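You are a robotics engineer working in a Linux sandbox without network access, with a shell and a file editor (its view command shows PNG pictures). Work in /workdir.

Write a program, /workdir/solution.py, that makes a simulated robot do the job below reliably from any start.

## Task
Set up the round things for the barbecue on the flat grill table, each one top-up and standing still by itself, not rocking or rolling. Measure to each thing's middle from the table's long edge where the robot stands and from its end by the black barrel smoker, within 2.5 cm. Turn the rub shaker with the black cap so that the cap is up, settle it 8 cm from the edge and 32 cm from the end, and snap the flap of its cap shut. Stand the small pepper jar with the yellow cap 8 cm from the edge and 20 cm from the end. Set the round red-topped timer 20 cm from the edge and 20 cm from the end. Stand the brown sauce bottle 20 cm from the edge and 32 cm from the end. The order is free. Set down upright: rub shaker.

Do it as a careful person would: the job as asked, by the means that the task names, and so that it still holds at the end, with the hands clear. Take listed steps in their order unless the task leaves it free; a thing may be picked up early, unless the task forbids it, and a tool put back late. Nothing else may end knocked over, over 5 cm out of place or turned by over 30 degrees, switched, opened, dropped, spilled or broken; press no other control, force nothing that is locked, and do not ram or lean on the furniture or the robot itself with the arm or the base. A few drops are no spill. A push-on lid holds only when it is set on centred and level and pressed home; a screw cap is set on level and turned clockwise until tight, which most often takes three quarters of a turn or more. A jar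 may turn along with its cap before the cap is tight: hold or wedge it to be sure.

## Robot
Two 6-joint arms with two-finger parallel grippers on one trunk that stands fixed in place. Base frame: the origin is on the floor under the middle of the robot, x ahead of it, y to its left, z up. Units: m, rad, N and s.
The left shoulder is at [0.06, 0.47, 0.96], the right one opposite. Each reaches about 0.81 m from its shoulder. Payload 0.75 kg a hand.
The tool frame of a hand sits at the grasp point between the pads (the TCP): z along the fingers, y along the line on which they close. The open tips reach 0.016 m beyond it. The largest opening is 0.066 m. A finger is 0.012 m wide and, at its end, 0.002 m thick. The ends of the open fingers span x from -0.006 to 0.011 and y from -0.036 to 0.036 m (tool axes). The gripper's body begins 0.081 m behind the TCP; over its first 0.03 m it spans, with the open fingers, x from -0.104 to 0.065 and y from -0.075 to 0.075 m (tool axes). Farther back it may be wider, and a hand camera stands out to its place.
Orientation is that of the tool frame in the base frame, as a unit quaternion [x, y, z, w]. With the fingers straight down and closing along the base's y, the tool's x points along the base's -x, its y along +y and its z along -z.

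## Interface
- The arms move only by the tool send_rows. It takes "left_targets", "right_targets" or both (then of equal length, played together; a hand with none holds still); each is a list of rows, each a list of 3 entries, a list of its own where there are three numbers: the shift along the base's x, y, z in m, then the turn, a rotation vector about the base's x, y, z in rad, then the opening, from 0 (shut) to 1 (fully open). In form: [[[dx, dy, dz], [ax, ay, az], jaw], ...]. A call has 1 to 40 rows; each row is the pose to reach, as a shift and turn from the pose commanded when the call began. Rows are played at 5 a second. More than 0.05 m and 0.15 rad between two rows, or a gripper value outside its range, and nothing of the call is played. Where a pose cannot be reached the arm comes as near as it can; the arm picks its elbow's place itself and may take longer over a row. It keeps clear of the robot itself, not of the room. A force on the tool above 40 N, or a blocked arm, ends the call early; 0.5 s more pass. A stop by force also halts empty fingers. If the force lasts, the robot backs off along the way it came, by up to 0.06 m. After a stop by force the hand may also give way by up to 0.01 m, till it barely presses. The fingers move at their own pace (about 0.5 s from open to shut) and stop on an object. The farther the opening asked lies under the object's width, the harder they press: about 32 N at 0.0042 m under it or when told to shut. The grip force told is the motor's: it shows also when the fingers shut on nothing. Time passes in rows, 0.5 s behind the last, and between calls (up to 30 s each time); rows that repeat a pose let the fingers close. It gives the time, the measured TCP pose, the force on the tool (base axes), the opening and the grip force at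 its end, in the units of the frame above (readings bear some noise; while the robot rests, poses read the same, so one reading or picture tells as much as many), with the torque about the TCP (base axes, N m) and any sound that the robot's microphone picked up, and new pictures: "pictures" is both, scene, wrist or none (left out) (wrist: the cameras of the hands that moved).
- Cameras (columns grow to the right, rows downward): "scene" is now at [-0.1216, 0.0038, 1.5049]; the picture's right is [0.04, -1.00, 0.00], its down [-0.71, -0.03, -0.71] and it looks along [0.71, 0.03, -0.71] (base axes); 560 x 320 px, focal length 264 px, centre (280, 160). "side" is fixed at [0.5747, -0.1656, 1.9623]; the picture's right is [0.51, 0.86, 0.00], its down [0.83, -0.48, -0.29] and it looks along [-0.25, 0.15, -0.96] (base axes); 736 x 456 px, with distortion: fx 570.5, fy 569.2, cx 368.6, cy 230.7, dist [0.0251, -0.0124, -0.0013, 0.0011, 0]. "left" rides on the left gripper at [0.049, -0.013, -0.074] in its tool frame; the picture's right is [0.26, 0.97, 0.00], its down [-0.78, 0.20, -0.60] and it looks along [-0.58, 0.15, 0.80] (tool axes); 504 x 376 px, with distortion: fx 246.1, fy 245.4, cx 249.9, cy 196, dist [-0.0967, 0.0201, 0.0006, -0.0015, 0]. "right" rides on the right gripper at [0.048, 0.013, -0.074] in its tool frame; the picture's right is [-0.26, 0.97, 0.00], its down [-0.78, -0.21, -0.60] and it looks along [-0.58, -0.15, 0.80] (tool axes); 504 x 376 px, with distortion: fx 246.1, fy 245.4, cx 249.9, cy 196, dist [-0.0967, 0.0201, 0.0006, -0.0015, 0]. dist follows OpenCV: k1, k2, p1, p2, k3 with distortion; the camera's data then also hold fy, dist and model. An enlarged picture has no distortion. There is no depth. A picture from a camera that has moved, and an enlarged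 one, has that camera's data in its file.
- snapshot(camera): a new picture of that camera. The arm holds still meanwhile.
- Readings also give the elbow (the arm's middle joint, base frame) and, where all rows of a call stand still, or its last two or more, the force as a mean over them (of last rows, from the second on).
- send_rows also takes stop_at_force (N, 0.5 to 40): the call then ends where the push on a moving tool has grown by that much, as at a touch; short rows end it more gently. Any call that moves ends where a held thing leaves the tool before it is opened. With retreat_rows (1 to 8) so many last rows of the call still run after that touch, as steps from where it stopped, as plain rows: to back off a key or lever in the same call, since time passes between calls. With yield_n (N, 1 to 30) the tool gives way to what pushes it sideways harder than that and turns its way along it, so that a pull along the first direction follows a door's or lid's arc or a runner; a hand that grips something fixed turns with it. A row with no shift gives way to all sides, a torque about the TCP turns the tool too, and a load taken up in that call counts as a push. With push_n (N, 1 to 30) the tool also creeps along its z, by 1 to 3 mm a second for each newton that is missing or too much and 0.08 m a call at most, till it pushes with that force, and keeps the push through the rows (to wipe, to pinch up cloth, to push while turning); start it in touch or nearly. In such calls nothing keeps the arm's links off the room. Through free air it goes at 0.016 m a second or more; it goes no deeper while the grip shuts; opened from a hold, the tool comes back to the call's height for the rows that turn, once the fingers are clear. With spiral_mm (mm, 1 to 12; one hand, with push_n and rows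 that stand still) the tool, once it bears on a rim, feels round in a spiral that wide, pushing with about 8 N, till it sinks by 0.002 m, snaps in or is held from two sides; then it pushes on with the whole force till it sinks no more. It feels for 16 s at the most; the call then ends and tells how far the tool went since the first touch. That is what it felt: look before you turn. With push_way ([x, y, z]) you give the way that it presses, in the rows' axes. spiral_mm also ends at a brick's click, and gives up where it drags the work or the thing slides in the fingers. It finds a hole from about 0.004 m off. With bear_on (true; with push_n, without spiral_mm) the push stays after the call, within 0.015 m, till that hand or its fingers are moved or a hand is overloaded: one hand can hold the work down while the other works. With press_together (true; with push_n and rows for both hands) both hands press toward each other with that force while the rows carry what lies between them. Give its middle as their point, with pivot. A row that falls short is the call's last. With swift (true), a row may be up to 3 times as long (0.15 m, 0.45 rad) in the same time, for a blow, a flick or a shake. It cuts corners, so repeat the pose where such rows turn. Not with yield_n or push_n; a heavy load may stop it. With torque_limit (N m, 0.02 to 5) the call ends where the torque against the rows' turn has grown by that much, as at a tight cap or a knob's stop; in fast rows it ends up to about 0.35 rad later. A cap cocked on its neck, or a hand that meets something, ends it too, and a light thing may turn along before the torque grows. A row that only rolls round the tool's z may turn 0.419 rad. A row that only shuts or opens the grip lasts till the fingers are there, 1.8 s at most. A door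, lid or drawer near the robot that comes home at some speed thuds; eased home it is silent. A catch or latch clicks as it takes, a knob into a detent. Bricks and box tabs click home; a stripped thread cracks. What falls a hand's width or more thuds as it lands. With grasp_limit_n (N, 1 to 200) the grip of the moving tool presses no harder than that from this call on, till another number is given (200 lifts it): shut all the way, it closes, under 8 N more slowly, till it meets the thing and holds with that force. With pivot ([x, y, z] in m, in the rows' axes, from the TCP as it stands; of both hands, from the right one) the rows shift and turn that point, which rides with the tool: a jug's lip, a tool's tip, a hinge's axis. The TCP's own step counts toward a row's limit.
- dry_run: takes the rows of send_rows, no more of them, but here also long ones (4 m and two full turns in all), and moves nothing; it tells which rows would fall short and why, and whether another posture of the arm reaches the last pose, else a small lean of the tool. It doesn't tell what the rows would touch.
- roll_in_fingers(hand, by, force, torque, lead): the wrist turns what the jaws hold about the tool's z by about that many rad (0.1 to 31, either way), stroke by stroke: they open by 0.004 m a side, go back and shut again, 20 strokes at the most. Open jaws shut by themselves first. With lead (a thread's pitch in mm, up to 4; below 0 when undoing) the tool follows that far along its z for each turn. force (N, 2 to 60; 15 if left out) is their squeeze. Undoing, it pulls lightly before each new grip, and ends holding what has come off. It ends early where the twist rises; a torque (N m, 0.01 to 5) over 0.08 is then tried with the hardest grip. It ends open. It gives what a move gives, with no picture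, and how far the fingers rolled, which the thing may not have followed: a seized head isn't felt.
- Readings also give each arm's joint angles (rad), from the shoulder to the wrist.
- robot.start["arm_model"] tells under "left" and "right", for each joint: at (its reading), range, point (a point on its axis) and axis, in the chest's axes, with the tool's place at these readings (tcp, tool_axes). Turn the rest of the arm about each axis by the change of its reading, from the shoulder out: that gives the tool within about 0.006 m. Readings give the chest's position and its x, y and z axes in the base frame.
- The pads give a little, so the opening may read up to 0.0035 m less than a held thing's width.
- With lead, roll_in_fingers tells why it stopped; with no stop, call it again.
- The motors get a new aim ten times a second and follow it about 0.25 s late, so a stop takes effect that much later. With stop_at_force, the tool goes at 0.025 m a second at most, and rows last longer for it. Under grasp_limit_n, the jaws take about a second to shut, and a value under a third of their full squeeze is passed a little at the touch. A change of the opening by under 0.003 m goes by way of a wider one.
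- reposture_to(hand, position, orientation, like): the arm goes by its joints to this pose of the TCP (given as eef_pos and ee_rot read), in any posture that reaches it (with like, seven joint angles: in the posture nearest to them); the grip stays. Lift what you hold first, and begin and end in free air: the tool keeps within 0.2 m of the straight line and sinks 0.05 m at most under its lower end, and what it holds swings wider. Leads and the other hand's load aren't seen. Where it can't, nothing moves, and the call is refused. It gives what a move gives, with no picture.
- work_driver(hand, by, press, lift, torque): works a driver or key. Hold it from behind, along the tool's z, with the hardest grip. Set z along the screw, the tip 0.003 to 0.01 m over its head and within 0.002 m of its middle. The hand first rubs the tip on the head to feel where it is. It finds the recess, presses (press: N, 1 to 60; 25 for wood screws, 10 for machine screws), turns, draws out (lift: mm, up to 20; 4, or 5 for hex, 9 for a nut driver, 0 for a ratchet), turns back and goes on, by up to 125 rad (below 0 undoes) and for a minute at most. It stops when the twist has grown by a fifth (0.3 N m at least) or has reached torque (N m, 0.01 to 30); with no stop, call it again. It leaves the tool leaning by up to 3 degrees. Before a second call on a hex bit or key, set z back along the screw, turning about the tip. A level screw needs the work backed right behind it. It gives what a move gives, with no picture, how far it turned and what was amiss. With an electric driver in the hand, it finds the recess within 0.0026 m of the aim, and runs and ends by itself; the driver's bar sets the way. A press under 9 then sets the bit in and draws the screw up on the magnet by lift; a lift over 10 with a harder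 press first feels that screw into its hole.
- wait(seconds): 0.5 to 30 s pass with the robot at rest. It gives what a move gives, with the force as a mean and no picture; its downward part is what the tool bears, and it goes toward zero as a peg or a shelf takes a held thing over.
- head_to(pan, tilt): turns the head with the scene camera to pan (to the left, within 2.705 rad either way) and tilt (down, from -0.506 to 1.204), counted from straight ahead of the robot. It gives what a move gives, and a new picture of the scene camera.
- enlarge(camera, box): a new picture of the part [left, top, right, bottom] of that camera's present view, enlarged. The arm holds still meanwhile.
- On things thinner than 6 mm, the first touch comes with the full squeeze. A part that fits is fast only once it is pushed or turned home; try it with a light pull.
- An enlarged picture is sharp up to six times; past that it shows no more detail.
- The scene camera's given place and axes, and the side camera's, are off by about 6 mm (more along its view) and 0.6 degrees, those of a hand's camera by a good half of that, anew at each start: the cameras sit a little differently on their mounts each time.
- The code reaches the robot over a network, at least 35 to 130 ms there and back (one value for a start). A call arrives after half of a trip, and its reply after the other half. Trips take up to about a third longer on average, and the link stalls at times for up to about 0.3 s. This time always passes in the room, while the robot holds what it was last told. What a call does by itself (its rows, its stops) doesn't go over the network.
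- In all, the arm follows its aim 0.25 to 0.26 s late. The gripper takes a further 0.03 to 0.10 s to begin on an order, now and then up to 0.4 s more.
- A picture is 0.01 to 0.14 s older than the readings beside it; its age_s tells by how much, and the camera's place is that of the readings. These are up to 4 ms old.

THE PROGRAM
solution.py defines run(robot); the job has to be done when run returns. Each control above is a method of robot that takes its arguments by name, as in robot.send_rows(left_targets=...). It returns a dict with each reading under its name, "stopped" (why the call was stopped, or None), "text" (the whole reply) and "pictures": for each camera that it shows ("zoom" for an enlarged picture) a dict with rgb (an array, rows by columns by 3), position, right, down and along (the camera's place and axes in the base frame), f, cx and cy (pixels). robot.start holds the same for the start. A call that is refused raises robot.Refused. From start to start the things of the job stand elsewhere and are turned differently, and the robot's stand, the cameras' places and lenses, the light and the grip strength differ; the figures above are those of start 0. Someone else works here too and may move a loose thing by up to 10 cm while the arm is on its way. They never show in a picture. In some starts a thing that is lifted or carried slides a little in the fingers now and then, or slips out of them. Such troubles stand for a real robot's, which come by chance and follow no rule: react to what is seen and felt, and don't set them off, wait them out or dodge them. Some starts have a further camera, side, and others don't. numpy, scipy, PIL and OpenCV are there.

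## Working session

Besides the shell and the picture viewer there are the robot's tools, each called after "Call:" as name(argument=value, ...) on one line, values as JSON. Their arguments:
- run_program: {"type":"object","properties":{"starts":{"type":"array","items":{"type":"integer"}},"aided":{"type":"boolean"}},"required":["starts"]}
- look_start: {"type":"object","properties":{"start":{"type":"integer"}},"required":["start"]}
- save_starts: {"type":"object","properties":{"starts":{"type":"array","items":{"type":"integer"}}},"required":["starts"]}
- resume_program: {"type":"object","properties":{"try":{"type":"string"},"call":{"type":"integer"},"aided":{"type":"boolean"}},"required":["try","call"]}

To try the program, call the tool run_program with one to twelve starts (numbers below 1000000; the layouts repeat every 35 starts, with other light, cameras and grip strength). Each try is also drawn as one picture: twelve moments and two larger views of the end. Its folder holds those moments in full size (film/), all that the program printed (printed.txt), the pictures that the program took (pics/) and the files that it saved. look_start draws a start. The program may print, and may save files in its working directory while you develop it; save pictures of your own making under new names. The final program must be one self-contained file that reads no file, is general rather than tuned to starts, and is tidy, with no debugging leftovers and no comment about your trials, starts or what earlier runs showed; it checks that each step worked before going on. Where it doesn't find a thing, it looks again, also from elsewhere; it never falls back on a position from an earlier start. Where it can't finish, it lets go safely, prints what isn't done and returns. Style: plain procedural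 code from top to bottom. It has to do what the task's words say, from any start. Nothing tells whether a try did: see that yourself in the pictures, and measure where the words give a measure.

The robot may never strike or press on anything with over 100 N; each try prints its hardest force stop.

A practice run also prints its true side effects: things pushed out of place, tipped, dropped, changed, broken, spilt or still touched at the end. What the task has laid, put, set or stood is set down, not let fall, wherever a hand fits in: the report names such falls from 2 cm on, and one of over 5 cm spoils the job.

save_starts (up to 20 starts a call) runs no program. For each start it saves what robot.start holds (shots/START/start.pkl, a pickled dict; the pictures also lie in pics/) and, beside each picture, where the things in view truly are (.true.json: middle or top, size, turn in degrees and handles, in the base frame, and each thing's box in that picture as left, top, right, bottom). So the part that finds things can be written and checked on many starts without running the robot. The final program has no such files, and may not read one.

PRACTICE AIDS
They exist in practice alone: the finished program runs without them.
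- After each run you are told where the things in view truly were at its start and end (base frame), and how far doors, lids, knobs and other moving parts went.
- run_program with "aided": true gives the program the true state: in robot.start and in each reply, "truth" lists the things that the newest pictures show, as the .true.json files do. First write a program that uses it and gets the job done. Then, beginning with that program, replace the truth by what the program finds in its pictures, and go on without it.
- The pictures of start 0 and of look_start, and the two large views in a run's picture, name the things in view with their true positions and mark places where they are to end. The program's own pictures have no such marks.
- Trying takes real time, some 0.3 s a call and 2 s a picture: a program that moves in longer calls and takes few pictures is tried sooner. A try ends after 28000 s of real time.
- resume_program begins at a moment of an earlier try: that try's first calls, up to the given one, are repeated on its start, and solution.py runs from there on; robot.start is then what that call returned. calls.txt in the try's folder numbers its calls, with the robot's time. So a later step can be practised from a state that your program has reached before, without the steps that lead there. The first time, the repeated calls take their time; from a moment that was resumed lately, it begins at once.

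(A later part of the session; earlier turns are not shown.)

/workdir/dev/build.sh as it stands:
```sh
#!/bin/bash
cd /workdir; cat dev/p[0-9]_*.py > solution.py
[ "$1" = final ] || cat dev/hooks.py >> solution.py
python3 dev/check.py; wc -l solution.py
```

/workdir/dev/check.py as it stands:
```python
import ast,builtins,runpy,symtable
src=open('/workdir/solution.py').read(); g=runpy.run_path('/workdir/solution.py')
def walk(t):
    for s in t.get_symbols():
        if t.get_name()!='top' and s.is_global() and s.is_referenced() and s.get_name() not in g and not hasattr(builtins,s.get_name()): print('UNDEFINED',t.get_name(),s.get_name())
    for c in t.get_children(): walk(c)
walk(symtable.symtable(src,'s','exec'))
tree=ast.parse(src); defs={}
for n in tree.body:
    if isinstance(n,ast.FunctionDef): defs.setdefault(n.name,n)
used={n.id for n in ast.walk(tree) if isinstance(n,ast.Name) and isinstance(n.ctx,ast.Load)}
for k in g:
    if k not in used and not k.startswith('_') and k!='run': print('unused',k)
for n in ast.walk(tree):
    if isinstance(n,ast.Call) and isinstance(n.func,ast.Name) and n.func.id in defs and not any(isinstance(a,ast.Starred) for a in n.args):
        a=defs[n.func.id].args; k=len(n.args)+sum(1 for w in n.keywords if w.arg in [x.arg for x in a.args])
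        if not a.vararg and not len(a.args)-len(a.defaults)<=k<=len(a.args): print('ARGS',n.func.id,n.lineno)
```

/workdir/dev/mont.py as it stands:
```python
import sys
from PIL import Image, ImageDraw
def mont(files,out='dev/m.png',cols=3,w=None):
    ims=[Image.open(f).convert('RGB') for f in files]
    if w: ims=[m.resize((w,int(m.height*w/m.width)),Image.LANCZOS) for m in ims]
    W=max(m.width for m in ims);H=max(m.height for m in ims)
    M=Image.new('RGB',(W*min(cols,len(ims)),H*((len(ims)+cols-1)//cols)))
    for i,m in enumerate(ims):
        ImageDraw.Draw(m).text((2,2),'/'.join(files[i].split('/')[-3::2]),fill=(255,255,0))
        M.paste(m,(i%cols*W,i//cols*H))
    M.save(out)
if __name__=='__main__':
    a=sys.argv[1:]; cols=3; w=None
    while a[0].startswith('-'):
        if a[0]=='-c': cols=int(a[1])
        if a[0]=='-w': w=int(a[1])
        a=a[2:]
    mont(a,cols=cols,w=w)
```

View /workdir/dev/m.png

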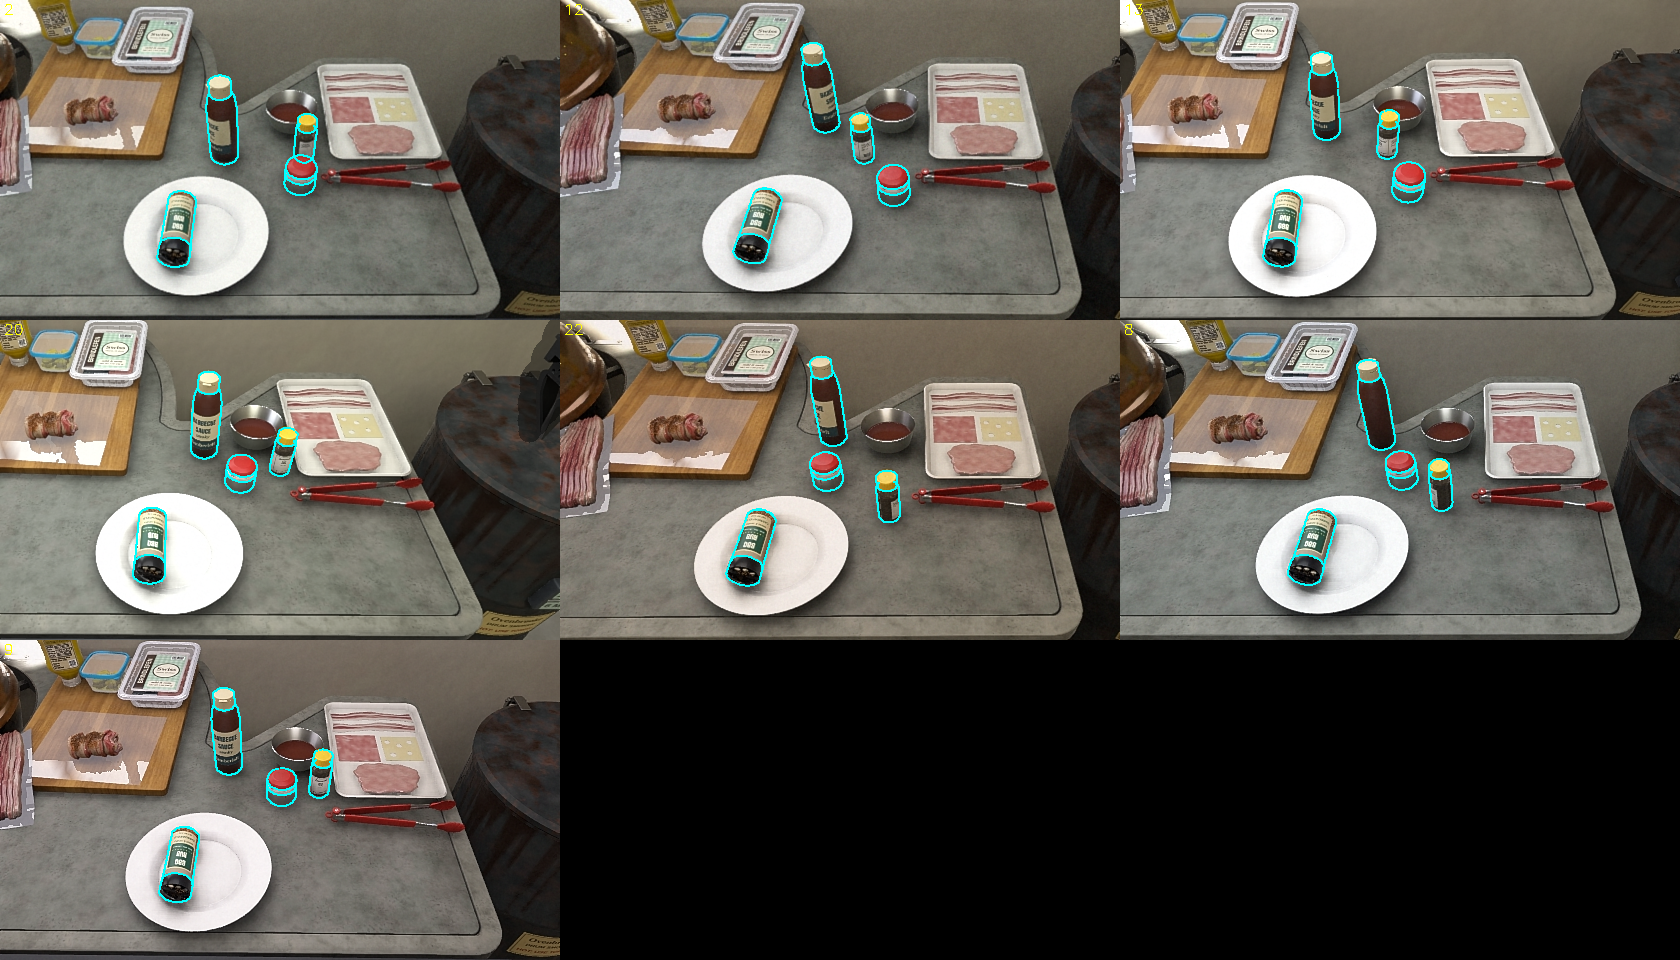

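```bash
cd /workdir; dev/build.sh
```

```text
1094 solution.py
```

Call:
run_program(starts=[5], aided=true)

```text
start 5: the program ran to its end; ended at 312 s after 163 calls; force stops 1, the hardest at 40 N; side effects: none; picture: runs/009_start5/film.png
truly, at the start (base frame, m): barbecue rub shaker middle [0.366, 0.144, 0.834], turned -89.0 degrees; grill table front top [0.33, 0.435, 0.8], turned -90.0 degrees; shaker flap middle [0.284, 0.143, 0.84], turned to 62.0 degrees (shut 0.0, open 130.0); spice jar middle [0.483, -0.078, 0.85], turned 139.0 degrees; kitchen timer middle [0.57, -0.049, 0.817], turned -13.0 degrees; barbecue sauce bottle middle [0.618, 0.054, 0.893], turned 103.0 degrees
truly, at the end (base frame, m): barbecue rub shaker middle [0.282, -0.104, 0.865], turned 159.0 degrees; grill table front top [0.33, 0.435, 0.8], turned -90.0 degrees; shaker flap middle [0.277, -0.1, 0.947], turned to 62.0 degrees (shut 0.0, open 130.0); spice jar middle [0.281, -0.231, 0.85], turned 138.0 degrees; kitchen timer middle [0.408, -0.221, 0.817], turned 6.0 degrees; barbecue sauce bottle middle [0.404, -0.1, 0.893], turned 105.0 degrees; lid middle [0.281, -0.231, 0.894], turned 138.0 degrees; dial middle [0.408, -0.221, 0.848], turned to 0.1 degrees (shut 0.0, open 355.0); sauce flip lid middle [0.404, -0.1, 0.991], turned to -0.0 degrees (shut 0.0, open 150.0); black sifter cap middle [0.282, -0.104, 0.925], turned 159.0 degrees
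truly, parts that move: shaker flap turns from 0 (shut) to 130 (open) degrees: 62 at the start, 62 to 62 on the way, 62 at the end; dial turns from 0 (shut) to 355 (open) degrees: 0 at the start, 0 to 0.1 on the way, 0.1 at the end; sauce flip lid turns from 0 (shut) to 150 (open) degrees: -0 at the start, -0 to -0 on the way, -0 at the end
1 -0.6  1.1] lat -0.6 0.4deg F [-1.7, 15.1, -5.5] w 0.066  
152     mv r [ 0.2547 -0.1001  0.874 ] err [ 0.7 -1.9  3.4] lat -1.6 0.6deg F [-1.7, 3.3, 4.9] w 0.066  
      TRUTH barbecue rub shaker ((0.26, -0.11, 0.865), 0, None)
      TRUTH black sifter cap ((0.26, -0.11, 0.925), 0, None)
153     jaw 0.0 0.0517 [ 0.2551 -0.1001  0.8739] 32.7  
TAKE (array([65. ,  0. , 38.3]), array([-6.9, 11.2, -1.4]), array([-1.3,  0.7, -2.6]))
      TRUTH barbecue rub shaker ((0.259, -0.113, 0.885), 1, None)
      TRUTH shaker flap ((0.254, -0.108, 0.967), None, 62.0)
      TRUTH black sifter cap ((0.259, -0.112, 0.945), 1, None)
155     mv r [ 0.2547 -0.1039  0.8943] err [-0.6 -3.7 -4.8] lat -3.6 0.7deg F [0.2, -0.5, -9.8] w 0.0517  
      TRUTH barbecue rub shaker ((0.26, -0.108, 0.891), 0, None)
      TRUTH shaker flap ((0.255, -0.104, 0.973), None, 62.0)
      TRUTH black sifter cap ((0.26, -0.108, 0.95), 0, None)
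156     mv r [ 0.2551 -0.0987  0.8996] err [-0.2  1.5  0.5] lat 1.4 0.1deg F [0.5, 1.0, -9.4] w 0.0517  
      TRUTH barbecue rub shaker ((0.282, -0.106, 0.892), 0, None)
      TRUTH shaker flap ((0.277, -0.102, 0.974), None, 62.0)
      TRUTH black sifter cap ((0.282, -0.106, 0.951), 0, None)
157     mv r [ 0.2774 -0.0969  0.9013] err [0.5 1.3 2.5] lat 1.3 0.7deg F [-3.7, -12.5, 2.3] w 0.0517  
      TRUTH barbecue rub shaker ((0.281, -0.106, 0.875), 1, None)
      TRUTH shaker flap ((0.277, -0.101, 0.957), None, 62.0)
      TRUTH black sifter cap ((0.282, -0.106, 0.934), 1, None)
158     mv r [ 0.2765 -0.0963  0.8841] err [-0.1  1.7  1.1] lat 1.6 0.5deg F [0.5, 2.5, 4.4] w 0.0517  
      TRUTH barbecue rub shaker ((0.281, -0.105, 0.868), 1, None)
      TRUTH shaker flap ((0.277, -0.101, 0.95), None, 62.0)
      TRUTH black sifter cap ((0.282, -0.105, 0.927), 1, None)
159     mv r [ 0.2764 -0.0958  0.8768] err [-0.1  0.5 -0.3] lat 0.5 0.2deg F [-0.7, 1.7, 4.7] w 0.0517  
      TRUTH barbecue rub shaker ((0.282, -0.104, 0.865), 0, None)
      TRUTH shaker flap ((0.277, -0.1, 0.947), None, 62.0)
      TRUTH black sifter cap ((0.282, -0.104, 0.925), 0, None)
160     mv r [ 0.2771 -0.0945  0.8742] err [0.7 1.3 4.4] lat 1.4 0.7deg F [-1.0, 3.3, 8.3] w 0.0517  
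   borne True [0.5 3.5 0.2]
SET True
161     jaw 1.0 0.0658 [ 0.2768 -0.0947  0.8702] 0.0  
162     mv r [ 0.2247 -0.0781  0.9034] err [ 0.4  0.1 -1.4] lat 0.2 0.3deg F [2.1, -2.3, -8.2] w 0.0658  
163     mv r [ 0.3043 -0.467   1.1647] err [4.  3.  6.7] lat 3.0 2.0deg F [1.1, 0.5, 4.7] w 0.0658  
cpu 33
```

```bash
cd /workdir; grep -v -e 'TRUTH shaker flap' -e 'TRUTH black' -e 'TRUTH lid' -e 'TRUTH sauce flip' -e mount runs/009_start5/printed.txt | cut -c1-170 | head -150
```

```text
TABLE {'corner': array([ 0.1997, -0.4281,  0.8   ]), 'inward': array([ 1.   , -0.008,  0.   ]), 'lengthwise': array([ 0.008,  1.   , -0.   ])}
3   find bottle 0.66 jar 0.61 timer 0.59 shaker 0.28 shaker~ 0.72
3 SURVEY {'bottle': ([219.2, 159.7], np.True_), 'jar': ([203.8, 148.9], np.True_), 'timer': ([172.5, 177.4], np.True_), 'shaker': ([155.3, 250.8], np.False_)}
PLAN jar/r c0.4 sl0.85 az-30>-30 [ 0.2813 -0.2287  0.8   ]
4     mv r [ 0.4018 -0.0332  0.9533] err [ -3.1   0.6 -11.9] lat -1.0 1.7deg F [0.3, -0.5, 4.4] w 0.066  
6    near jar 0.50 vs expected [-1.3 13.9  2.2] axis [-0.035  0.018  0.999]
   merged [ 0.4811 -0.0645  0.8593] [-0.9 -1.7 -0. ]
7     mv r [ 0.4328 -0.0403  0.9064] err [ -2.5  -2.1 -13. ] lat -3.1 1.5deg F [0.8, 3.8, 3.9] w 0.066  
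8     mv r [ 0.4355 -0.0394  0.9115] err [ 0.2 -1.2 -7.9] lat -1.0 0.8deg F [-5.3, -8.8, -5.1] w 0.066  
9     mv r [ 0.4351 -0.0378  0.9175] err [-0.2  0.4 -1.9] lat 0.2 0.5deg F [-1.0, -7.2, -7.4] w 0.066  
10    near jar 0.53 vs expected [ 2.  -3.6  0. ] axis [-0.019  0.018  1.   ]
   merged [ 0.4818 -0.0693  0.8597] [-0.8 -1.3  2.1]
11     mv r [ 0.4531 -0.0542  0.8916] err [-1.8 -0.3 -3.4] lat -1.1 0.6deg F [12.7, 24.2, -2.6] w 0.066  
12     mv r [ 0.4549 -0.0545  0.8952] err [ 0.  -0.6  0.2] lat -0.6 0.2deg F [6.5, 12.4, -6.0] w 0.066  
13    near jar 0.57 vs expected [-0.9 -0.2  0.5] axis [-0.017  0.017  1.   ]
   merged [ 0.4812 -0.0698  0.86  ] [-0.9 -1.2  2.7]
14     mv r [ 0.4603 -0.0592  0.8894] err [-0.3 -1.3  2.3] lat -1.3 0.2deg F [-0.6, 0.8, 1.8] w 0.066  
15     mv r [ 0.4612 -0.0574  0.888 ] err [0.6 0.5 0.9] lat 0.7 0.7deg F [3.0, 4.7, 3.8] w 0.066  
16     mv r [ 0.4787 -0.0714  0.8604] err [-2.5 -1.6  0.4] lat -2.6 0.2deg F [-10.0, -12.9, 4.3] w 0.066  
      TRUTH spice jar ((0.483, -0.079, 0.85), 0, None)
17     jaw 0.0 0.0411 [ 0.4805 -0.0706  0.8608] 33.4  
TAKE (array([38.9,  0. , 46.2]), array([-3.9, 10.1,  0. ]), array([-1.6, -1.5, -2.1]))
      TRUTH spice jar ((0.48, -0.081, 0.864), 1, None)
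19     mv r [ 0.4776 -0.0723  0.8743] err [ -2.9  -1.7 -11.3] lat -2.9 1.0deg F [3.9, 3.4, -10.4] w 0.0411  
      TRUTH spice jar ((0.483, -0.078, 0.874), 0, None)
20     mv r [ 0.481  -0.0703  0.8853] err [ 0.5  0.3 -0.3] lat 0.5 0.5deg F [1.6, 2.1, -9.3] w 0.0411  
      TRUTH spice jar ((0.282, -0.226, 0.898), 2, None)
21     mv r [ 0.2784 -0.2167  0.9068] err [ 2.2  1.2 21.3] lat 1.9 1.8deg F [6.0, 10.8, -8.4] w 0.0411  
      TRUTH spice jar ((0.28, -0.228, 0.872), 2, None)
22     mv r [ 0.2761 -0.219   0.8801] err [-0.2 -1.1 10.7] lat -1.1 1.5deg F [-1.1, 2.8, 4.6] w 0.0411  
      TRUTH spice jar ((0.28, -0.23, 0.861), 1, None)
23     mv r [ 0.2758 -0.2202  0.8696] err [-0.5 -2.3  0.2] lat -2.2 0.3deg F [-1.4, -6.1, 4.3] w 0.0411  
      TRUTH spice jar ((0.28, -0.231, 0.855), 2, None)
24     mv r [ 0.2753 -0.2211  0.8624] err [-0.5 -0.9 -0.2] lat -1.0 0.2deg F [1.1, 1.9, 4.0] w 0.0411  
      TRUTH spice jar ((0.28, -0.231, 0.85), 1, None)
25     mv r [ 0.2755 -0.2206  0.858 ] err [0.2 0.5 2.6] lat 0.5 0.7deg F [-0.5, -0.1, 11.9] w 0.0411  
      TRUTH spice jar ((0.281, -0.23, 0.85), 0, None)
26     mv r [ 0.2765 -0.2203  0.8571] err [1.  0.3 6.1] lat 0.7 1.1deg F [-3.3, 0.7, 21.2] w 0.0411  
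   borne True [ 0.2 -2.4 -3.3]
SET True
      TRUTH spice jar ((0.281, -0.231, 0.85), 0, None)
27     jaw 1.0 0.066 [ 0.2745 -0.2213  0.8493] 0.0  
28     mv r [ 0.2354 -0.1987  0.8975] err [1.  1.8 1.4] lat 2.1 0.4deg F [1.1, -1.2, -10.1] w 0.066  
29     mv r [ 0.3026 -0.4659  1.1601] err [2.3 4.1 2.1] lat 4.1 2.1deg F [-8.9, 1.4, -10.7] w 0.066  
30   find bottle 0.66 jar 0.59 timer 0.66 shaker 0.23 shaker~ 0.72
30 SURVEY {'bottle': ([219.1, 159.7], np.True_), 'jar': ([-0.3, -1.7], np.True_), 'timer': ([172.3, 177.1], np.True_), 'shaker': ([155.4, 250.8], np.False_)}
PLAN bottle/l c0.5 sl0.65 az-40>-40 [ 0.4023 -0.1097  0.8   ]
31     mv l [0.5335 0.121  1.0281] err [ -2.4  -0.7 -12.7] lat -2.1 0.8deg F [0.7, -0.1, 6.1] w 0.066  
33    near bottle 0.60 vs expected [-5.7  5.4  4.3] axis [ 0.001 -0.007  1.   ]
   merged [0.6157 0.0551 0.9608] [0.3 0.1 0. ]
34     mv l [0.5664 0.0966 0.9981] err [ -0.4   0.6 -11.1] lat 0.1 0.9deg F [-16.2, 11.1, -2.4] w 0.066  
35     mv l [0.5674 0.0947 1.0052] err [ 0.6 -1.3 -4. ] lat -0.7 0.7deg F [-5.5, 5.2, -6.9] w 0.066  
36     mv l [0.568  0.0938 1.0068] err [ 1.2 -2.2 -2.4] lat -1.0 0.3deg F [11.1, -9.1, -1.0] w 0.066  
37    near bottle 0.56 vs expected [ 0.2 -0.8 -2.2] axis [ 0.002 -0.01   1.   ]
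   merged [0.6154 0.0542 0.9593] [ 0.3 -0.   0.3]
38     mv l [0.5858 0.0796 0.9907] err [-1.   1.4  3. ] lat 0.5 0.6deg F [-15.6, 12.3, -0.6] w 0.066  
39     mv l [0.5871 0.0791 0.9883] err [0.3 0.9 0.6] lat 0.9 0.6deg F [-11.5, 6.7, 0.8] w 0.066  
40    near bottle 0.43 vs expected [-0.3  0.2 -1.9] axis [ 0.026 -0.014  1.   ]
   merged [0.6154 0.0543 0.9583] [0.3 0.2 0.4]
41     mv l [0.5938 0.0729 0.9797] err [ 0.4  0.2 -0.4] lat 0.4 0.2deg F [-16.6, 13.0, -2.2] w 0.066  
42     mv l [0.6148 0.0541 0.956 ] err [-0.6 -0.2 -2.3] lat -0.5 0.2deg F [-20.7, 15.1, -1.8] w 0.066  
      TRUTH barbecue sauce bottle ((0.618, 0.053, 0.893), 0, None)
43     jaw 0.0 0.0572 [0.6147 0.0535 0.9563] 32.5  
TAKE (array([122.2,   0. ,  93.4]), array([-5.9,  4.3,  2.3]), array([-0.4,  0.3, -0.2]))
      TRUTH barbecue sauce bottle ((0.618, 0.056, 0.914), 2, None)
45     mv l [0.6159 0.055  0.9767] err [  1.2   1.5 -21.7] lat 1.9 2.1deg F [-2.9, 3.3, -13.0] w 0.0572  
      TRUTH barbecue sauce bottle ((0.619, 0.052, 0.93), 0, None)
46     mv l [0.6161 0.0529 0.9931] err [ 1.4 -0.6 -5.3] lat 0.4 0.5deg F [1.9, -0.8, -13.8] w 0.0572  
      TRUTH barbecue sauce bottle ((0.612, 0.052, 0.92), 1, None)
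47     mv l [0.61   0.0517 0.9828] err [214.1 157.  -15.6] lat 257.5 1.4deg F [-16.9, 11.8, -7.2] w 0.0572 stopped in row 3 (left hand): the force on the tool passed its 
SET False
      TRUTH barbecue sauce bottle ((0.612, 0.053, 0.893), 0, None)
48     jaw 1.0 0.066 [0.6127 0.0517 0.9884] 0.0  
49     mv l [0.5768 0.0852 1.0357] err [3.3 0.9 6.9] lat 2.8 0.7deg F [19.7, -14.8, 2.3] w 0.066  
50     mv l [0.3016 0.4746 1.1788] err [ 1.3  4.6 20.8] lat 4.6 1.7deg F [10.0, -0.8, 6.6] w 0.066  
51   find bottle 0.64 jar 0.59 timer 0.67 shaker 0.22 shaker~ 0.72
51 SURVEY {'bottle': ([213.8, 158.7], np.True_), 'jar': ([-0.3, -1.9], np.True_), 'timer': ([172.2, 177.1], np.True_), 'shaker': ([155.2, 250.6], np.False_)}
PLAN bottle/l c0.5 sl0.65 az-40>-40 [ 0.4023 -0.1097  0.8   ]
52     mv l [0.5275 0.1215 1.0309] err [-2.9  1.  -9.9] lat -1.1 1.4deg F [1.9, -1.4, 7.2] w 0.066  
54    near bottle 0.58 vs expected [-4.8  4.7  3.4] axis [-0.005 -0.004  1.   ]
   merged [0.6108 0.0533 0.9594] [ 0.2 -0.2  0. ]
55     mv l [0.559  0.0949 0.9963] err [ -3.    0.7 -11.5] lat -1.5 1.1deg F [-12.9, 9.5, 0.1] w 0.066  
56     mv l [0.5626 0.0943 1.0047] err [ 0.6  0.1 -3.1] lat 0.4 0.5deg F [-1.8, 1.9, -4.9] w 0.066  
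57     mv l [0.5625 0.0939 1.0042] err [ 0.5 -0.3 -3.6] lat 0.0 0.2deg F [16.5, -12.7, 0.7] w 0.066  
58    near bottle 0.58 vs expected [-0.9  0.  -0.9] axis [ 0.004 -0.009  1.   ]
   merged [0.6101 0.053  0.9589] [ 0.3 -0.1  0.3]
59     mv l [0.5785 0.0773 0.9907] err [-2.9  0.3  3.3] lat -1.6 0.3deg F [-16.6, 12.1, -2.9] w 0.066  
60     mv l [0.5809 0.078  0.9879] err [-0.5  1.   0.5] lat 0.5 0.2deg F [-16.9, 12.8, -3.0] w 0.066  
61    near bottle 0.44 vs expected [-0.6  0.3 -1.5] axis [ 0.027 -0.014  1.   ]
   merged [0.6098 0.053  0.9582] [0.2 0.2 0.5]
62     mv l [0.5868 0.0702 0.9793] err [-1.  -1.3 -0.7] lat -1.6 0.4deg F [-17.9, 11.8, -2.2] w 0.066  
63     mv l [0.5869 0.0704 0.9795] err [-0.9 -1.1 -0.5] lat -1.4 0.1deg F [-14.7, 10.8, -3.0] w 0.066  
64     mv l [0.6084 0.0521 0.9553] err [-1.4 -0.9 -2.9] lat -1.6 0.3deg F [-20.0, 14.8, -1.1] w 0.066  
      TRUTH barbecue sauce bottle ((0.612, 0.052, 0.894), 1, None)
65     jaw 0.0 0.0574 [0.6088 0.0519 0.9557] 32.9  
TAKE (array([121.6,  -0. ,  93.1]), array([-6. ,  4.2,  2.2]), array([-0.4,  0.3, -0.3]))
      TRUTH barbecue sauce bottle ((0.61, 0.052, 0.915), 1, None)
67     mv l [0.6083 0.0506 0.9775] err [ -0.5  -1.3 -20.2] lat -1.4 2.1deg F [7.8, -4.8, -6.7] w 0.0574  
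      TRUTH barbecue sauce bottle ((0.612, 0.051, 0.929), 1, None)
68     mv l [0.6091 0.0507 0.9918] err [ 0.3 -1.2 -5.9] lat -0.8 0.7deg F [15.0, -11.4, -8.4] w 0.0574  
      TRUTH barbecue sauce bottle ((0.614, 0.052, 0.934), 1, None)
69     mv l [0.6102 0.0525 0.9969] err [ 1.4  0.6 -0.8] lat 1.3 0.1deg F [19.4, -15.0, -5.5] w 0.0574  
      TRUTH barbecue sauce bottle ((0.403, -0.103, 0.956), 4, None)
70     mv l [ 0.3939 -0.1035  1.017 ] err [-1.8  1.8 19.4] lat 0.2 2.1deg F [-8.1, 22.4, -7.3] w 0.0574  
      TRUTH barbecue sauce bottle ((0.4, -0.102, 0.905), 2, None)
71     mv l [ 0.393  -0.103   0.9653] err [-2.8  2.2  1. ] lat -0.1 0.3deg F [-0.2, -3.4, 3.6] w 0.0574  
      TRUTH barbecue sauce bottle ((0.4, -0.1, 0.895), 2, None)
72     mv l [ 0.3926 -0.101   0.9556] err [-0.4  2.  -2.7] lat 1.3 0.3deg F [0.2, -0.3, 2.8] w 0.0574  
      TRUTH barbecue sauce bottle ((0.4, -0.1, 0.894), 2, None)
73     mv l [ 0.3929 -0.1016  0.9544] err [ 0.3 -0.6  5.8] lat -0.2 0.8deg F [2.0, -5.3, 6.6] w 0.0573  
   borne True [-2.9  3.6 -0.9]
SET True
      TRUTH barbecue sauce bottle ((0.404, -0.101, 0.893), 0, None)
74     jaw 1.0 0.066 [ 0.3934 -0.1015  0.9549] 0.1  
      TRUTH barbecue sauce bottle ((0.404, -0.1, 0.893), 0, None)
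75     mv l [ 0.3505 -0.0698  0.9858] err [-2.2 -1.3 -7.5] lat -2.4 1.1deg F [7.7, -19.0, -3.1] w 0.066  
76     mv l [0.3005 0.4694 1.1779] err [ 0.2 -0.6 19.9] lat -0.6 1.5deg F [-0.9, -1.4, 2.7] w 0.066  
77   find bottle 0.61 jar 0.58 timer 0.66 shaker 0.43 shaker~ 0.72
77 SURVEY {'bottle': ([3.0, 7.5], np.True_), 'jar': ([-0.4, -1.7], np.True_), 'timer': ([172.3, 177.2], np.True_), 'shaker': ([155.4, 250.8], np.False_)}
PLAN timer/r c0.6 sl0.95 az80>100 [ 0.4013 -0.2297  0.8   ]
78     mv r [ 0.5572 -0.1326  0.9288] err [ -2.2   0.1 -11.1] lat 2.2 1.6deg F [2.9, 1.3, 5.9] w 0.066  
80    near timer 0.55 vs expected [-1.5  5.9 -2.3] axis [-0.06   0.011  0.998]
   merged [ 0.5667 -0.0456  0.8238] [-0.5 -2.9  0. ]
      TRUTH kitchen timer ((0.614, 0.001, 0.817), 0, None)
      TRUTH dial ((0.614, 0.001, 0.848), None, 0.0)
81     mv r [ 0.5569 -0.0943  0.876 ] err [ -1.7  -2.9 -12.8] lat 1.9 1.3deg F [-15.5, -9.5, 2.3] w 0.066  
      TRUTH kitchen timer ((0.617, 0.004, 0.817), 0, None)
      TRUTH dial ((0.617, 0.004, 0.848), None, 0.0)
82     mv r [ 0.5595 -0.0896  0.8819] err [ 0.9  1.8 -6.9] lat -0.2 0.4deg F [-7.9, -4.6, -4.6] w 0.066  
83     mv r [ 0.5574 -0.0916  0.8797] err [-1.2 -0.2 -9.1] lat 1.6 0.8deg F [19.5, 12.0, -4.1] w 0.066  
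84    near timer 0.21 vs expected [ 8.3 -1.1 10.6] axis [-0.037  0.043  0.998]
85     mv r [ 0.5502 -0.126   0.9347] err [1.5 2.1 1.9] lat -1.2 0.4deg F [17.4, 9.3, -3.2] w 0.066  
TAKE None
86     mv r [ 0.3015 -0.468   1.1791] err [ 1.2  2.  21.1] lat 2.0 2.0deg F [11.5, 1.2, 8.3] w 0.066  
87   find bottle 0.61 jar 0.58 timer 0.68 shaker 0.42 shaker~ 0.72
87 SURVEY {'bottle': ([3.1, 7.6], np.True_), 'jar': ([-0.4, -1.7], np.True_), 'timer': ([219.6, 229.4], np.True_), 'shaker': ([155.5, 250.8], np.False_)}
PLAN timer/r c2.2 sl0.68 az60>90 [ 0.4013 -0.2297  0.8   ]
88     mv r [ 0.5604 -0.0984  0.9002] err [ -6.1  -3.9 -13.8] lat 3.3 1.6deg F [2.9, -0.4, 5.5] w 0.066  
90    near timer 0.58 vs expected [-4.8  6.7 -0.3] axis [-0.071  0.005  0.997]
   merged [0.6117 0.0068 0.8228] [-0.3 -3.5  0. ]
91     mv r [ 0.5791 -0.049   0.8644] err [-1.4 -1.9 -8.8] lat 0.8 1.0deg F [-11.0, -8.2, 5.7] w 0.066  
92     mv r [ 0.5802 -0.047   0.8672] err [-0.3  0.1 -6. ] lat 0.7 0.3deg F [-0.3, -1.5, -2.6] w 0.066  
93     mv r [ 0.5782 -0.049   0.8638] err [-2.3 -1.9 -9.4] lat 1.6 1.3deg F [-1.0, 1.1, -7.2] w 0.066  
94    near timer 0.56 vs expected [2.4 2.5 0.5] axis [-0.047  0.056  0.997]
   merged [0.6149 0.0091 0.8251] [-1.7 -3.   0.9]
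95     mv r [ 0.5967 -0.0238  0.8593] err [ 0.1 -1.2  4.6] lat -0.9 0.6deg F [-18.2, -12.3, 4.0] w 0.066  
96     mv r [ 0.5962 -0.0222  0.8559] err [-0.4  0.4  1.2] lat 0.5 0.3deg F [-17.3, -12.1, 4.9] w 0.066  
97    near timer 0.49 vs expected [-0.4 -1.1  1.5] axis [-0.057  0.044  0.997]
   merged [0.6149 0.0084 0.8263] [-2.  -3.1  1.2]
      TRUTH steel sauce bowl ((0.691, -0.085, 0.826), 0, None)
```

View /workdir/runs/009_start5/film.png

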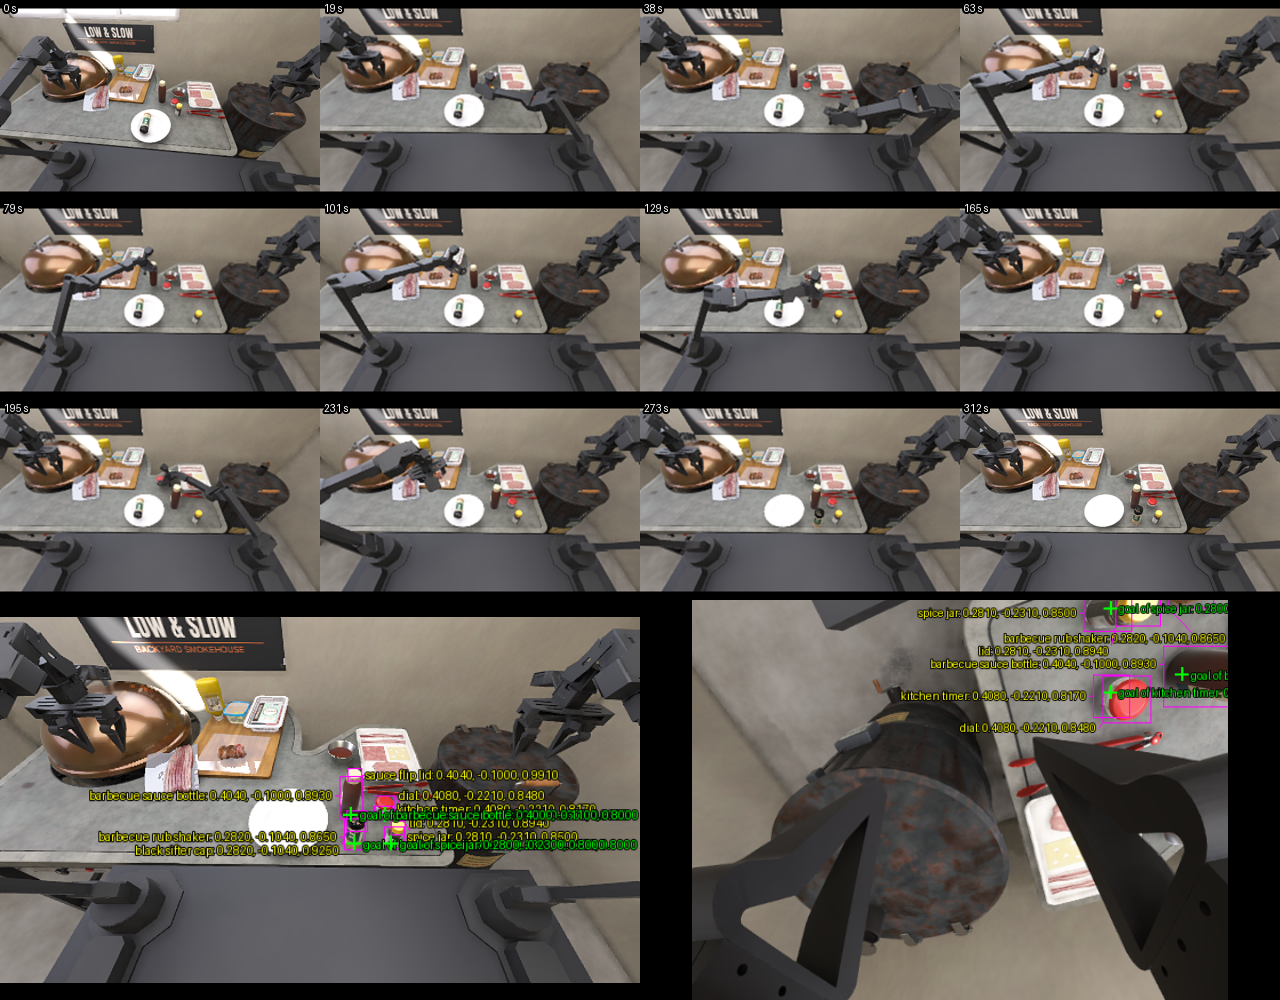

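```bash
cd /workdir; grep -v -e 'TRUTH shaker flap' -e 'TRUTH black' -e 'TRUTH lid' -e 'TRUTH sauce flip' -e 'TRUTH dial' -e mount -e merged runs/009_start5/printed.txt | cut -c1-150 | awk '/^98 /{f=1} /^152 /{f=0} f'; sed -n 45,48p runs/009_start5/calls.txt | cut -c1-400; grep '^47 ' runs/009_start5/printed.txt; ls runs/009_start5 | head -80 | tr '\n' ' '
```

```text
98     mv r [ 0.6004 -0.0134  0.8507] err [-0.5  2.4  1.8] lat 1.5 0.4deg F [-20.7, -13.3, 4.9] w 0.0659  
99     mv r [ 0.6012 -0.0132  0.8515] err [0.3 2.6 2.6] lat 0.9 0.5deg F [11.7, 6.8, -0.8] w 0.0659  
100     mv r [ 0.6001 -0.014   0.85  ] err [-0.8  1.8  1.1] lat 1.5 0.5deg F [13.7, 10.7, -2.0] w 0.0658  
      TRUTH steel sauce bowl ((0.702, -0.085, 0.826), 0, None)
101     mv r [0.6141 0.0049 0.8227] err [-0.8 -3.5 -3.6] lat -0.7 0.8deg F [-24.4, -15.7, 6.6] w 0.0659  
      TRUTH steel sauce bowl ((0.703, -0.085, 0.826), 0, None)
102     mv r [0.6157 0.0071 0.8243] err [ 0.8 -1.3 -2. ] lat -1.2 0.5deg F [-23.0, -16.0, 5.3] w 0.066  
      TRUTH kitchen timer ((0.618, 0.004, 0.817), 0, None)
103     jaw 0.0 0.0607 [0.6151 0.0081 0.8244] 33.2  
TAKE (array([18.2, -0. , 15.7]), array([-6. ,  8.7,  0.3]), array([ 1.4,  0.2, -3.6]))
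      TRUTH kitchen timer ((0.617, 0.001, 0.839), 1, None)
105     mv r [0.6148 0.005  0.8469] err [ -0.3  -3.1 -19.6] lat -0.1 1.7deg F [16.0, 12.5, -10.2] w 0.0607  
      TRUTH kitchen timer ((0.62, 0.004, 0.864), 1, None)
106     mv r [0.6175 0.0086 0.8715] err [2.4 0.5 5. ] lat -2.1 0.3deg F [-3.1, -2.8, -9.0] w 0.0607  
      TRUTH kitchen timer ((0.403, -0.223, 0.894), 6, None)
107     mv r [ 0.3985 -0.2219  0.8951] err [ 3.2 -0.1 28.8] lat -5.0 2.6deg F [11.6, 5.0, -9.6] w 0.0607  
      TRUTH kitchen timer ((0.399, -0.224, 0.846), 7, None)
108     mv r [ 0.394  -0.2227  0.848 ] err [-1.3 -0.9 14.7] lat 0.4 2.3deg F [1.8, -1.5, 3.7] w 0.0605  
      TRUTH kitchen timer ((0.397, -0.225, 0.829), 5, None)
109     mv r [ 0.3914 -0.2232  0.8305] err [-3.9 -1.4 -2.8] lat 4.1 0.7deg F [-9.8, -2.3, 3.1] w 0.0605  
      TRUTH kitchen timer ((0.4, -0.224, 0.831), 5, None)
110     mv r [ 0.3952 -0.2228  0.8326] err [-0.1 -1.  -0.7] lat 0.2 0.4deg F [-9.7, -1.4, 1.4] w 0.0605  
      TRUTH kitchen timer ((0.403, -0.224, 0.826), 6, None)
111     mv r [ 0.3972 -0.2223  0.8282] err [2.  0.5 2.6] lat -2.2 0.5deg F [-6.1, -2.4, 4.0] w 0.0605  
      TRUTH kitchen timer ((0.404, -0.224, 0.821), 6, None)
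112     mv r [ 0.3982 -0.2223  0.8222] err [1. 0. 1.] lat -1.1 0.3deg F [-6.1, -3.2, 3.8] w 0.0605  
      TRUTH kitchen timer ((0.406, -0.221, 0.818), 1, None)
113     mv r [ 0.4004 -0.2206  0.8186] err [2.2 1.7 3.4] lat -2.4 0.7deg F [-2.4, -2.0, 8.9] w 0.0605  
      TRUTH kitchen timer ((0.409, -0.22, 0.817), 0, None)
114     mv r [ 0.4034 -0.219   0.8182] err [3.  1.6 6.6] lat -3.5 1.1deg F [-9.4, -4.6, 17.8] w 0.0605  
   borne True [ 8.1  2.8 -6.1]
SET True
115     jaw 1.0 0.066 [ 0.4022 -0.2202  0.8123] 0.0  
      TRUTH kitchen timer ((0.408, -0.221, 0.817), 0, None)
116     mv r [ 0.3978 -0.2713  0.8517] err [-1.1 -0.1 -0.8] lat 1.2 0.4deg F [9.4, 2.5, -10.3] w 0.066  
117     mv r [ 0.3055 -0.4695  1.1613] err [5.2 0.5 3.3] lat 0.5 1.2deg F [-9.2, 0.0, -10.7] w 0.066  
118   find bottle 0.61 jar 0.59 timer 0.63 shaker 0.45 shaker~ 0.72
118 SURVEY {'bottle': ([3.2, 7.7], np.True_), 'jar': ([-0.3, -1.8], np.True_), 'timer': ([8.0, 6.9], np.True_), 'shaker': ([155.4, 250.8], np.False_)}
PLAN shaker/l c2.1 sl0.55 az-1>-10 [ 0.2823 -0.1087  0.8   ]
120     mv l [0.2938 0.1464 0.9455] err [-1.9  0.7 -5.3] lat -0.6 1.8deg F [0.2, -2.8, 6.5] w 0.066  
122    near shaker 0.52 vs expected [ -9.5  -8.6 -25.8] axis [-0.992  0.041  0.119]
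123     mv l [0.3261 0.1404 0.8712] err [-1.6  3.5 -6.9] lat -3.4 1.1deg F [-7.0, 10.4, 2.1] w 0.066  
124     mv l [0.3272 0.1375 0.873 ] err [-0.5  0.6 -5.1] lat -0.6 0.9deg F [0.5, 1.5, -6.5] w 0.066  
125     mv l [0.3278 0.1361 0.8772] err [ 0.1 -0.8 -0.9] lat 0.8 0.2deg F [2.9, -1.9, -8.4] w 0.066  
126    near shaker 0.60 vs expected [-12.7   4.1   7.2] axis [-0.986  0.017  0.164]
127     mv l [0.3342 0.1411 0.8571] err [ 0.2 -0.3  2.8] lat 0.4 0.3deg F [-0.4, -1.9, 6.9] w 0.066  
128    near shaker 0.52 vs expected [-1.5 -1.1 10. ] axis [-0.992  0.067  0.107]
129     mv l [0.3381 0.141  0.8506] err [-0.1  0.9 -0.2] lat -0.9 0.8deg F [-6.9, 9.6, 3.8] w 0.066  
130     mv l [0.3575 0.138  0.8216] err [ 1.3 -1.6  1.9] lat 1.6 0.4deg F [-8.6, 9.1, 6.3] w 0.066  
      TRUTH barbecue rub shaker ((0.367, 0.139, 0.834), 89, None)
      TRUTH dinner plate ((0.36, 0.109, 0.812), 0, None)
131     jaw 0.0 0.049 [0.3589 0.1369 0.8216] 33.4  
TAKE (array([59.2,  0. , 38.6]), array([ -9.6,  -4.3, -10. ]), array([-1.2, -4.8,  0.1]))
      TRUTH barbecue rub shaker ((0.367, 0.138, 0.87), 89, None)
133     mv l [0.3595 0.136  0.8585] err [ 0.6 -0.9 -4.8] lat 0.8 0.4deg F [-0.3, 0.1, -10.9] w 0.049  
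      TRUTH barbecue rub shaker ((0.273, -0.088, 0.904), 14, None)
      TRUTH barbecue rub shaker ((0.266, -0.112, 0.898), 6, None)
135     mv l [ 0.2746 -0.1152  0.9003] err [ 3.8 -2.5 -2.4] lat -1.9 3.4deg F [0.1, 24.3, 2.1] w 0.0485  
      TRUTH barbecue rub shaker ((0.261, -0.11, 0.866), 3, None)
136     mv l [ 0.27   -0.1131  0.869 ] err [-0.8 -0.4 -0.7] lat -0.6 0.7deg F [-0.3, -4.6, 10.8] w 0.0486  
      TRUTH barbecue rub shaker ((0.261, -0.111, 0.866), 2, None)
137     mv l [ 0.2698 -0.1141  0.8686] err [-0.2 -1.   6.6] lat -0.9 1.0deg F [-0.5, 1.5, 12.3] w 0.0486  ["left hand out of reach, approached as far 
   borne True [-1.  -1.4  7.9]
SET True
      TRUTH barbecue rub shaker ((0.26, -0.109, 0.865), 0, None)
138     jaw 1.0 0.0656 [ 0.2698 -0.1141  0.8688] 0.0  
139     mv l [ 0.2099 -0.099   0.8712] err [ -1.7   6.2 -25.2] lat 5.5 2.6deg F [0.1, -23.7, -7.7] w 0.0656  
140     mv l [0.3018 0.4696 1.1715] err [ 1.5 -0.4 13.5] lat -0.4 1.8deg F [12.3, -1.9, 7.8] w 0.0656  
141   find bottle 0.60 jar 0.58 timer 0.62 shaker 0.61
141 SURVEY {'bottle': ([3.1, 7.5], np.True_), 'jar': ([-0.3, -1.8], np.True_), 'timer': ([8.1, 6.9], np.True_), 'shaker': ([-21.4, -0.6], np.True_)}
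PLAN shaker/r c0.4 sl0.55 az-20>-20 [ 0.2823 -0.1087  0.8   ]
142     mv r [ 0.15   -0.0697  0.9377] err [ 1.1 -1.  -7.4] lat -0.6 1.7deg F [-0.1, 3.2, 4.8] w 0.066  
144    near shaker 0.67 vs expected [-6.2 14.4 -2.8] axis [0.024 0.022 0.999]
145     mv r [ 0.193  -0.0727  0.9046] err [ 1.  -2.4 -8. ] lat -1.7 1.1deg F [-2.1, 1.4, 5.0] w 0.066  
146     mv r [ 0.1927 -0.0707  0.905 ] err [ 0.7 -0.4 -7.6] lat 0.1 1.1deg F [1.8, -3.9, -6.2] w 0.066  
147     mv r [ 0.1909 -0.0707  0.9106] err [-1.1 -0.4 -2. ] lat -0.7 0.6deg F [1.1, 16.4, -7.1] w 0.066  
148    near shaker 0.62 vs expected [-2.3 -0.8  0.2] axis [0.014 0.026 1.   ]
149     mv r [ 0.2153 -0.082   0.896 ] err [-1.  -0.9  1. ] lat -1.3 0.4deg F [-1.5, 16.0, -5.0] w 0.066  
150    near shaker 0.55 vs expected [ 0.9 -2.8 -0.2] axis [0.03  0.017 0.999]
151     mv r [ 0.2253 -0.0884  0.8905] err [ 0.1 -0.6  1.1] lat -0.6 0.4deg F [-1.7, 15.1, -5.5] w 0.066  
45 79.1 s send_rows
46 80.8 s send_rows
47 82.0 s send_rows
48 84.2 s send_rows
47     mv l [0.61   0.0517 0.9828] err [214.1 157.  -15.6] lat 257.5 1.4deg F [-16.9, 11.8, -7.2] w 0.0572 stopped in row 3 (left hand): the force on the tool passed its limit at 40 N (the readings are from after the stop); the commanded pose is now the measured one 
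calls.txt clutter_003.png clutter_030.png clutter_051.png clutter_077.png clutter_087.png clutter_118.png clutter_141.png dbg_003_00.jpg dbg_006_01.jpg dbg_010_02.jpg dbg_013_03.jpg dbg_030_04.jpg dbg_033_05.jpg dbg_037_06.jpg dbg_040_07.jpg dbg_051_08.jpg dbg_054_09.jpg dbg_058_10.jpg dbg_061_11.jpg dbg_077_12.jpg dbg_080_13.jpg dbg_084_14.jpg dbg_087_15.jpg dbg_090_16.jpg dbg_094_17.jpg dbg_097_18.jpg dbg_118_19.jpg dbg_122_20.jpg dbg_126_21.jpg dbg_128_22.jpg dbg_141_23.jpg dbg_144_24.jpg dbg_148_25.jpg dbg_150_26.jpg film film.png log.pkl pics printed.txt solution.py 
```

```bash
cd /workdir/runs/009_start5; python3 ../../dev/mont.py -c 3 -w 504 dbg_122_20.jpg dbg_126_21.jpg dbg_128_22.jpg dbg_144_24.jpg dbg_148_25.jpg dbg_097_18.jpg clutter_087.png dbg_141_23.jpg dbg_040_07.jpg; grep -e '^137' -e '^139' printed.txt; grep -B2 -A1 '^12[268]  *near' printed.txt | grep -e mount -e merged
```

```text
137     mv l [ 0.2698 -0.1141  0.8686] err [-0.2 -1.   6.6] lat -0.9 1.0deg F [-0.5, 1.5, 12.3] w 0.0486  ["left hand out of reach, approached as far as the arm can: row 2 (row 2: the arm would meet the robot's body; short by 0.006 m and 0.017 rad)"]
139     mv l [ 0.2099 -0.099   0.8712] err [ -1.7   6.2 -25.2] lat 5.5 2.6deg F [0.1, -23.7, -7.7] w 0.0656  
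   mount [ 50.3 -14.3 -72. ] 0.73
   merged [0.3677 0.1359 0.8088] [ 0.1  4.6 -0.7]
   mount [ 50.5 -14.1 -72.1] 0.82
   merged [0.3575 0.1408 0.8136] [-1.5  4.8  0. ]
   mount [ 50.4 -14.3 -72.1] 0.79
   merged [0.3562 0.1396 0.8197] [-0.8  4.8 -0.7]Traceback (most recent call last):
  File "/workdir/runs/009_start5/../../dev/mont.py", line 18, in <module>
    mont(a,cols=cols,w=w)
    ~~~~^^^^^^^^^^^^^^^^^
  File "/workdir/runs/009_start5/../../dev/mont.py", line 11, in mont
    M.save(out)
    ~~~~~~^^^^^
    fp = builtins.open(filename, "w+b")
FileNotFoundError: [Errno 2] No such file or directory: 'dev/m.png'
```

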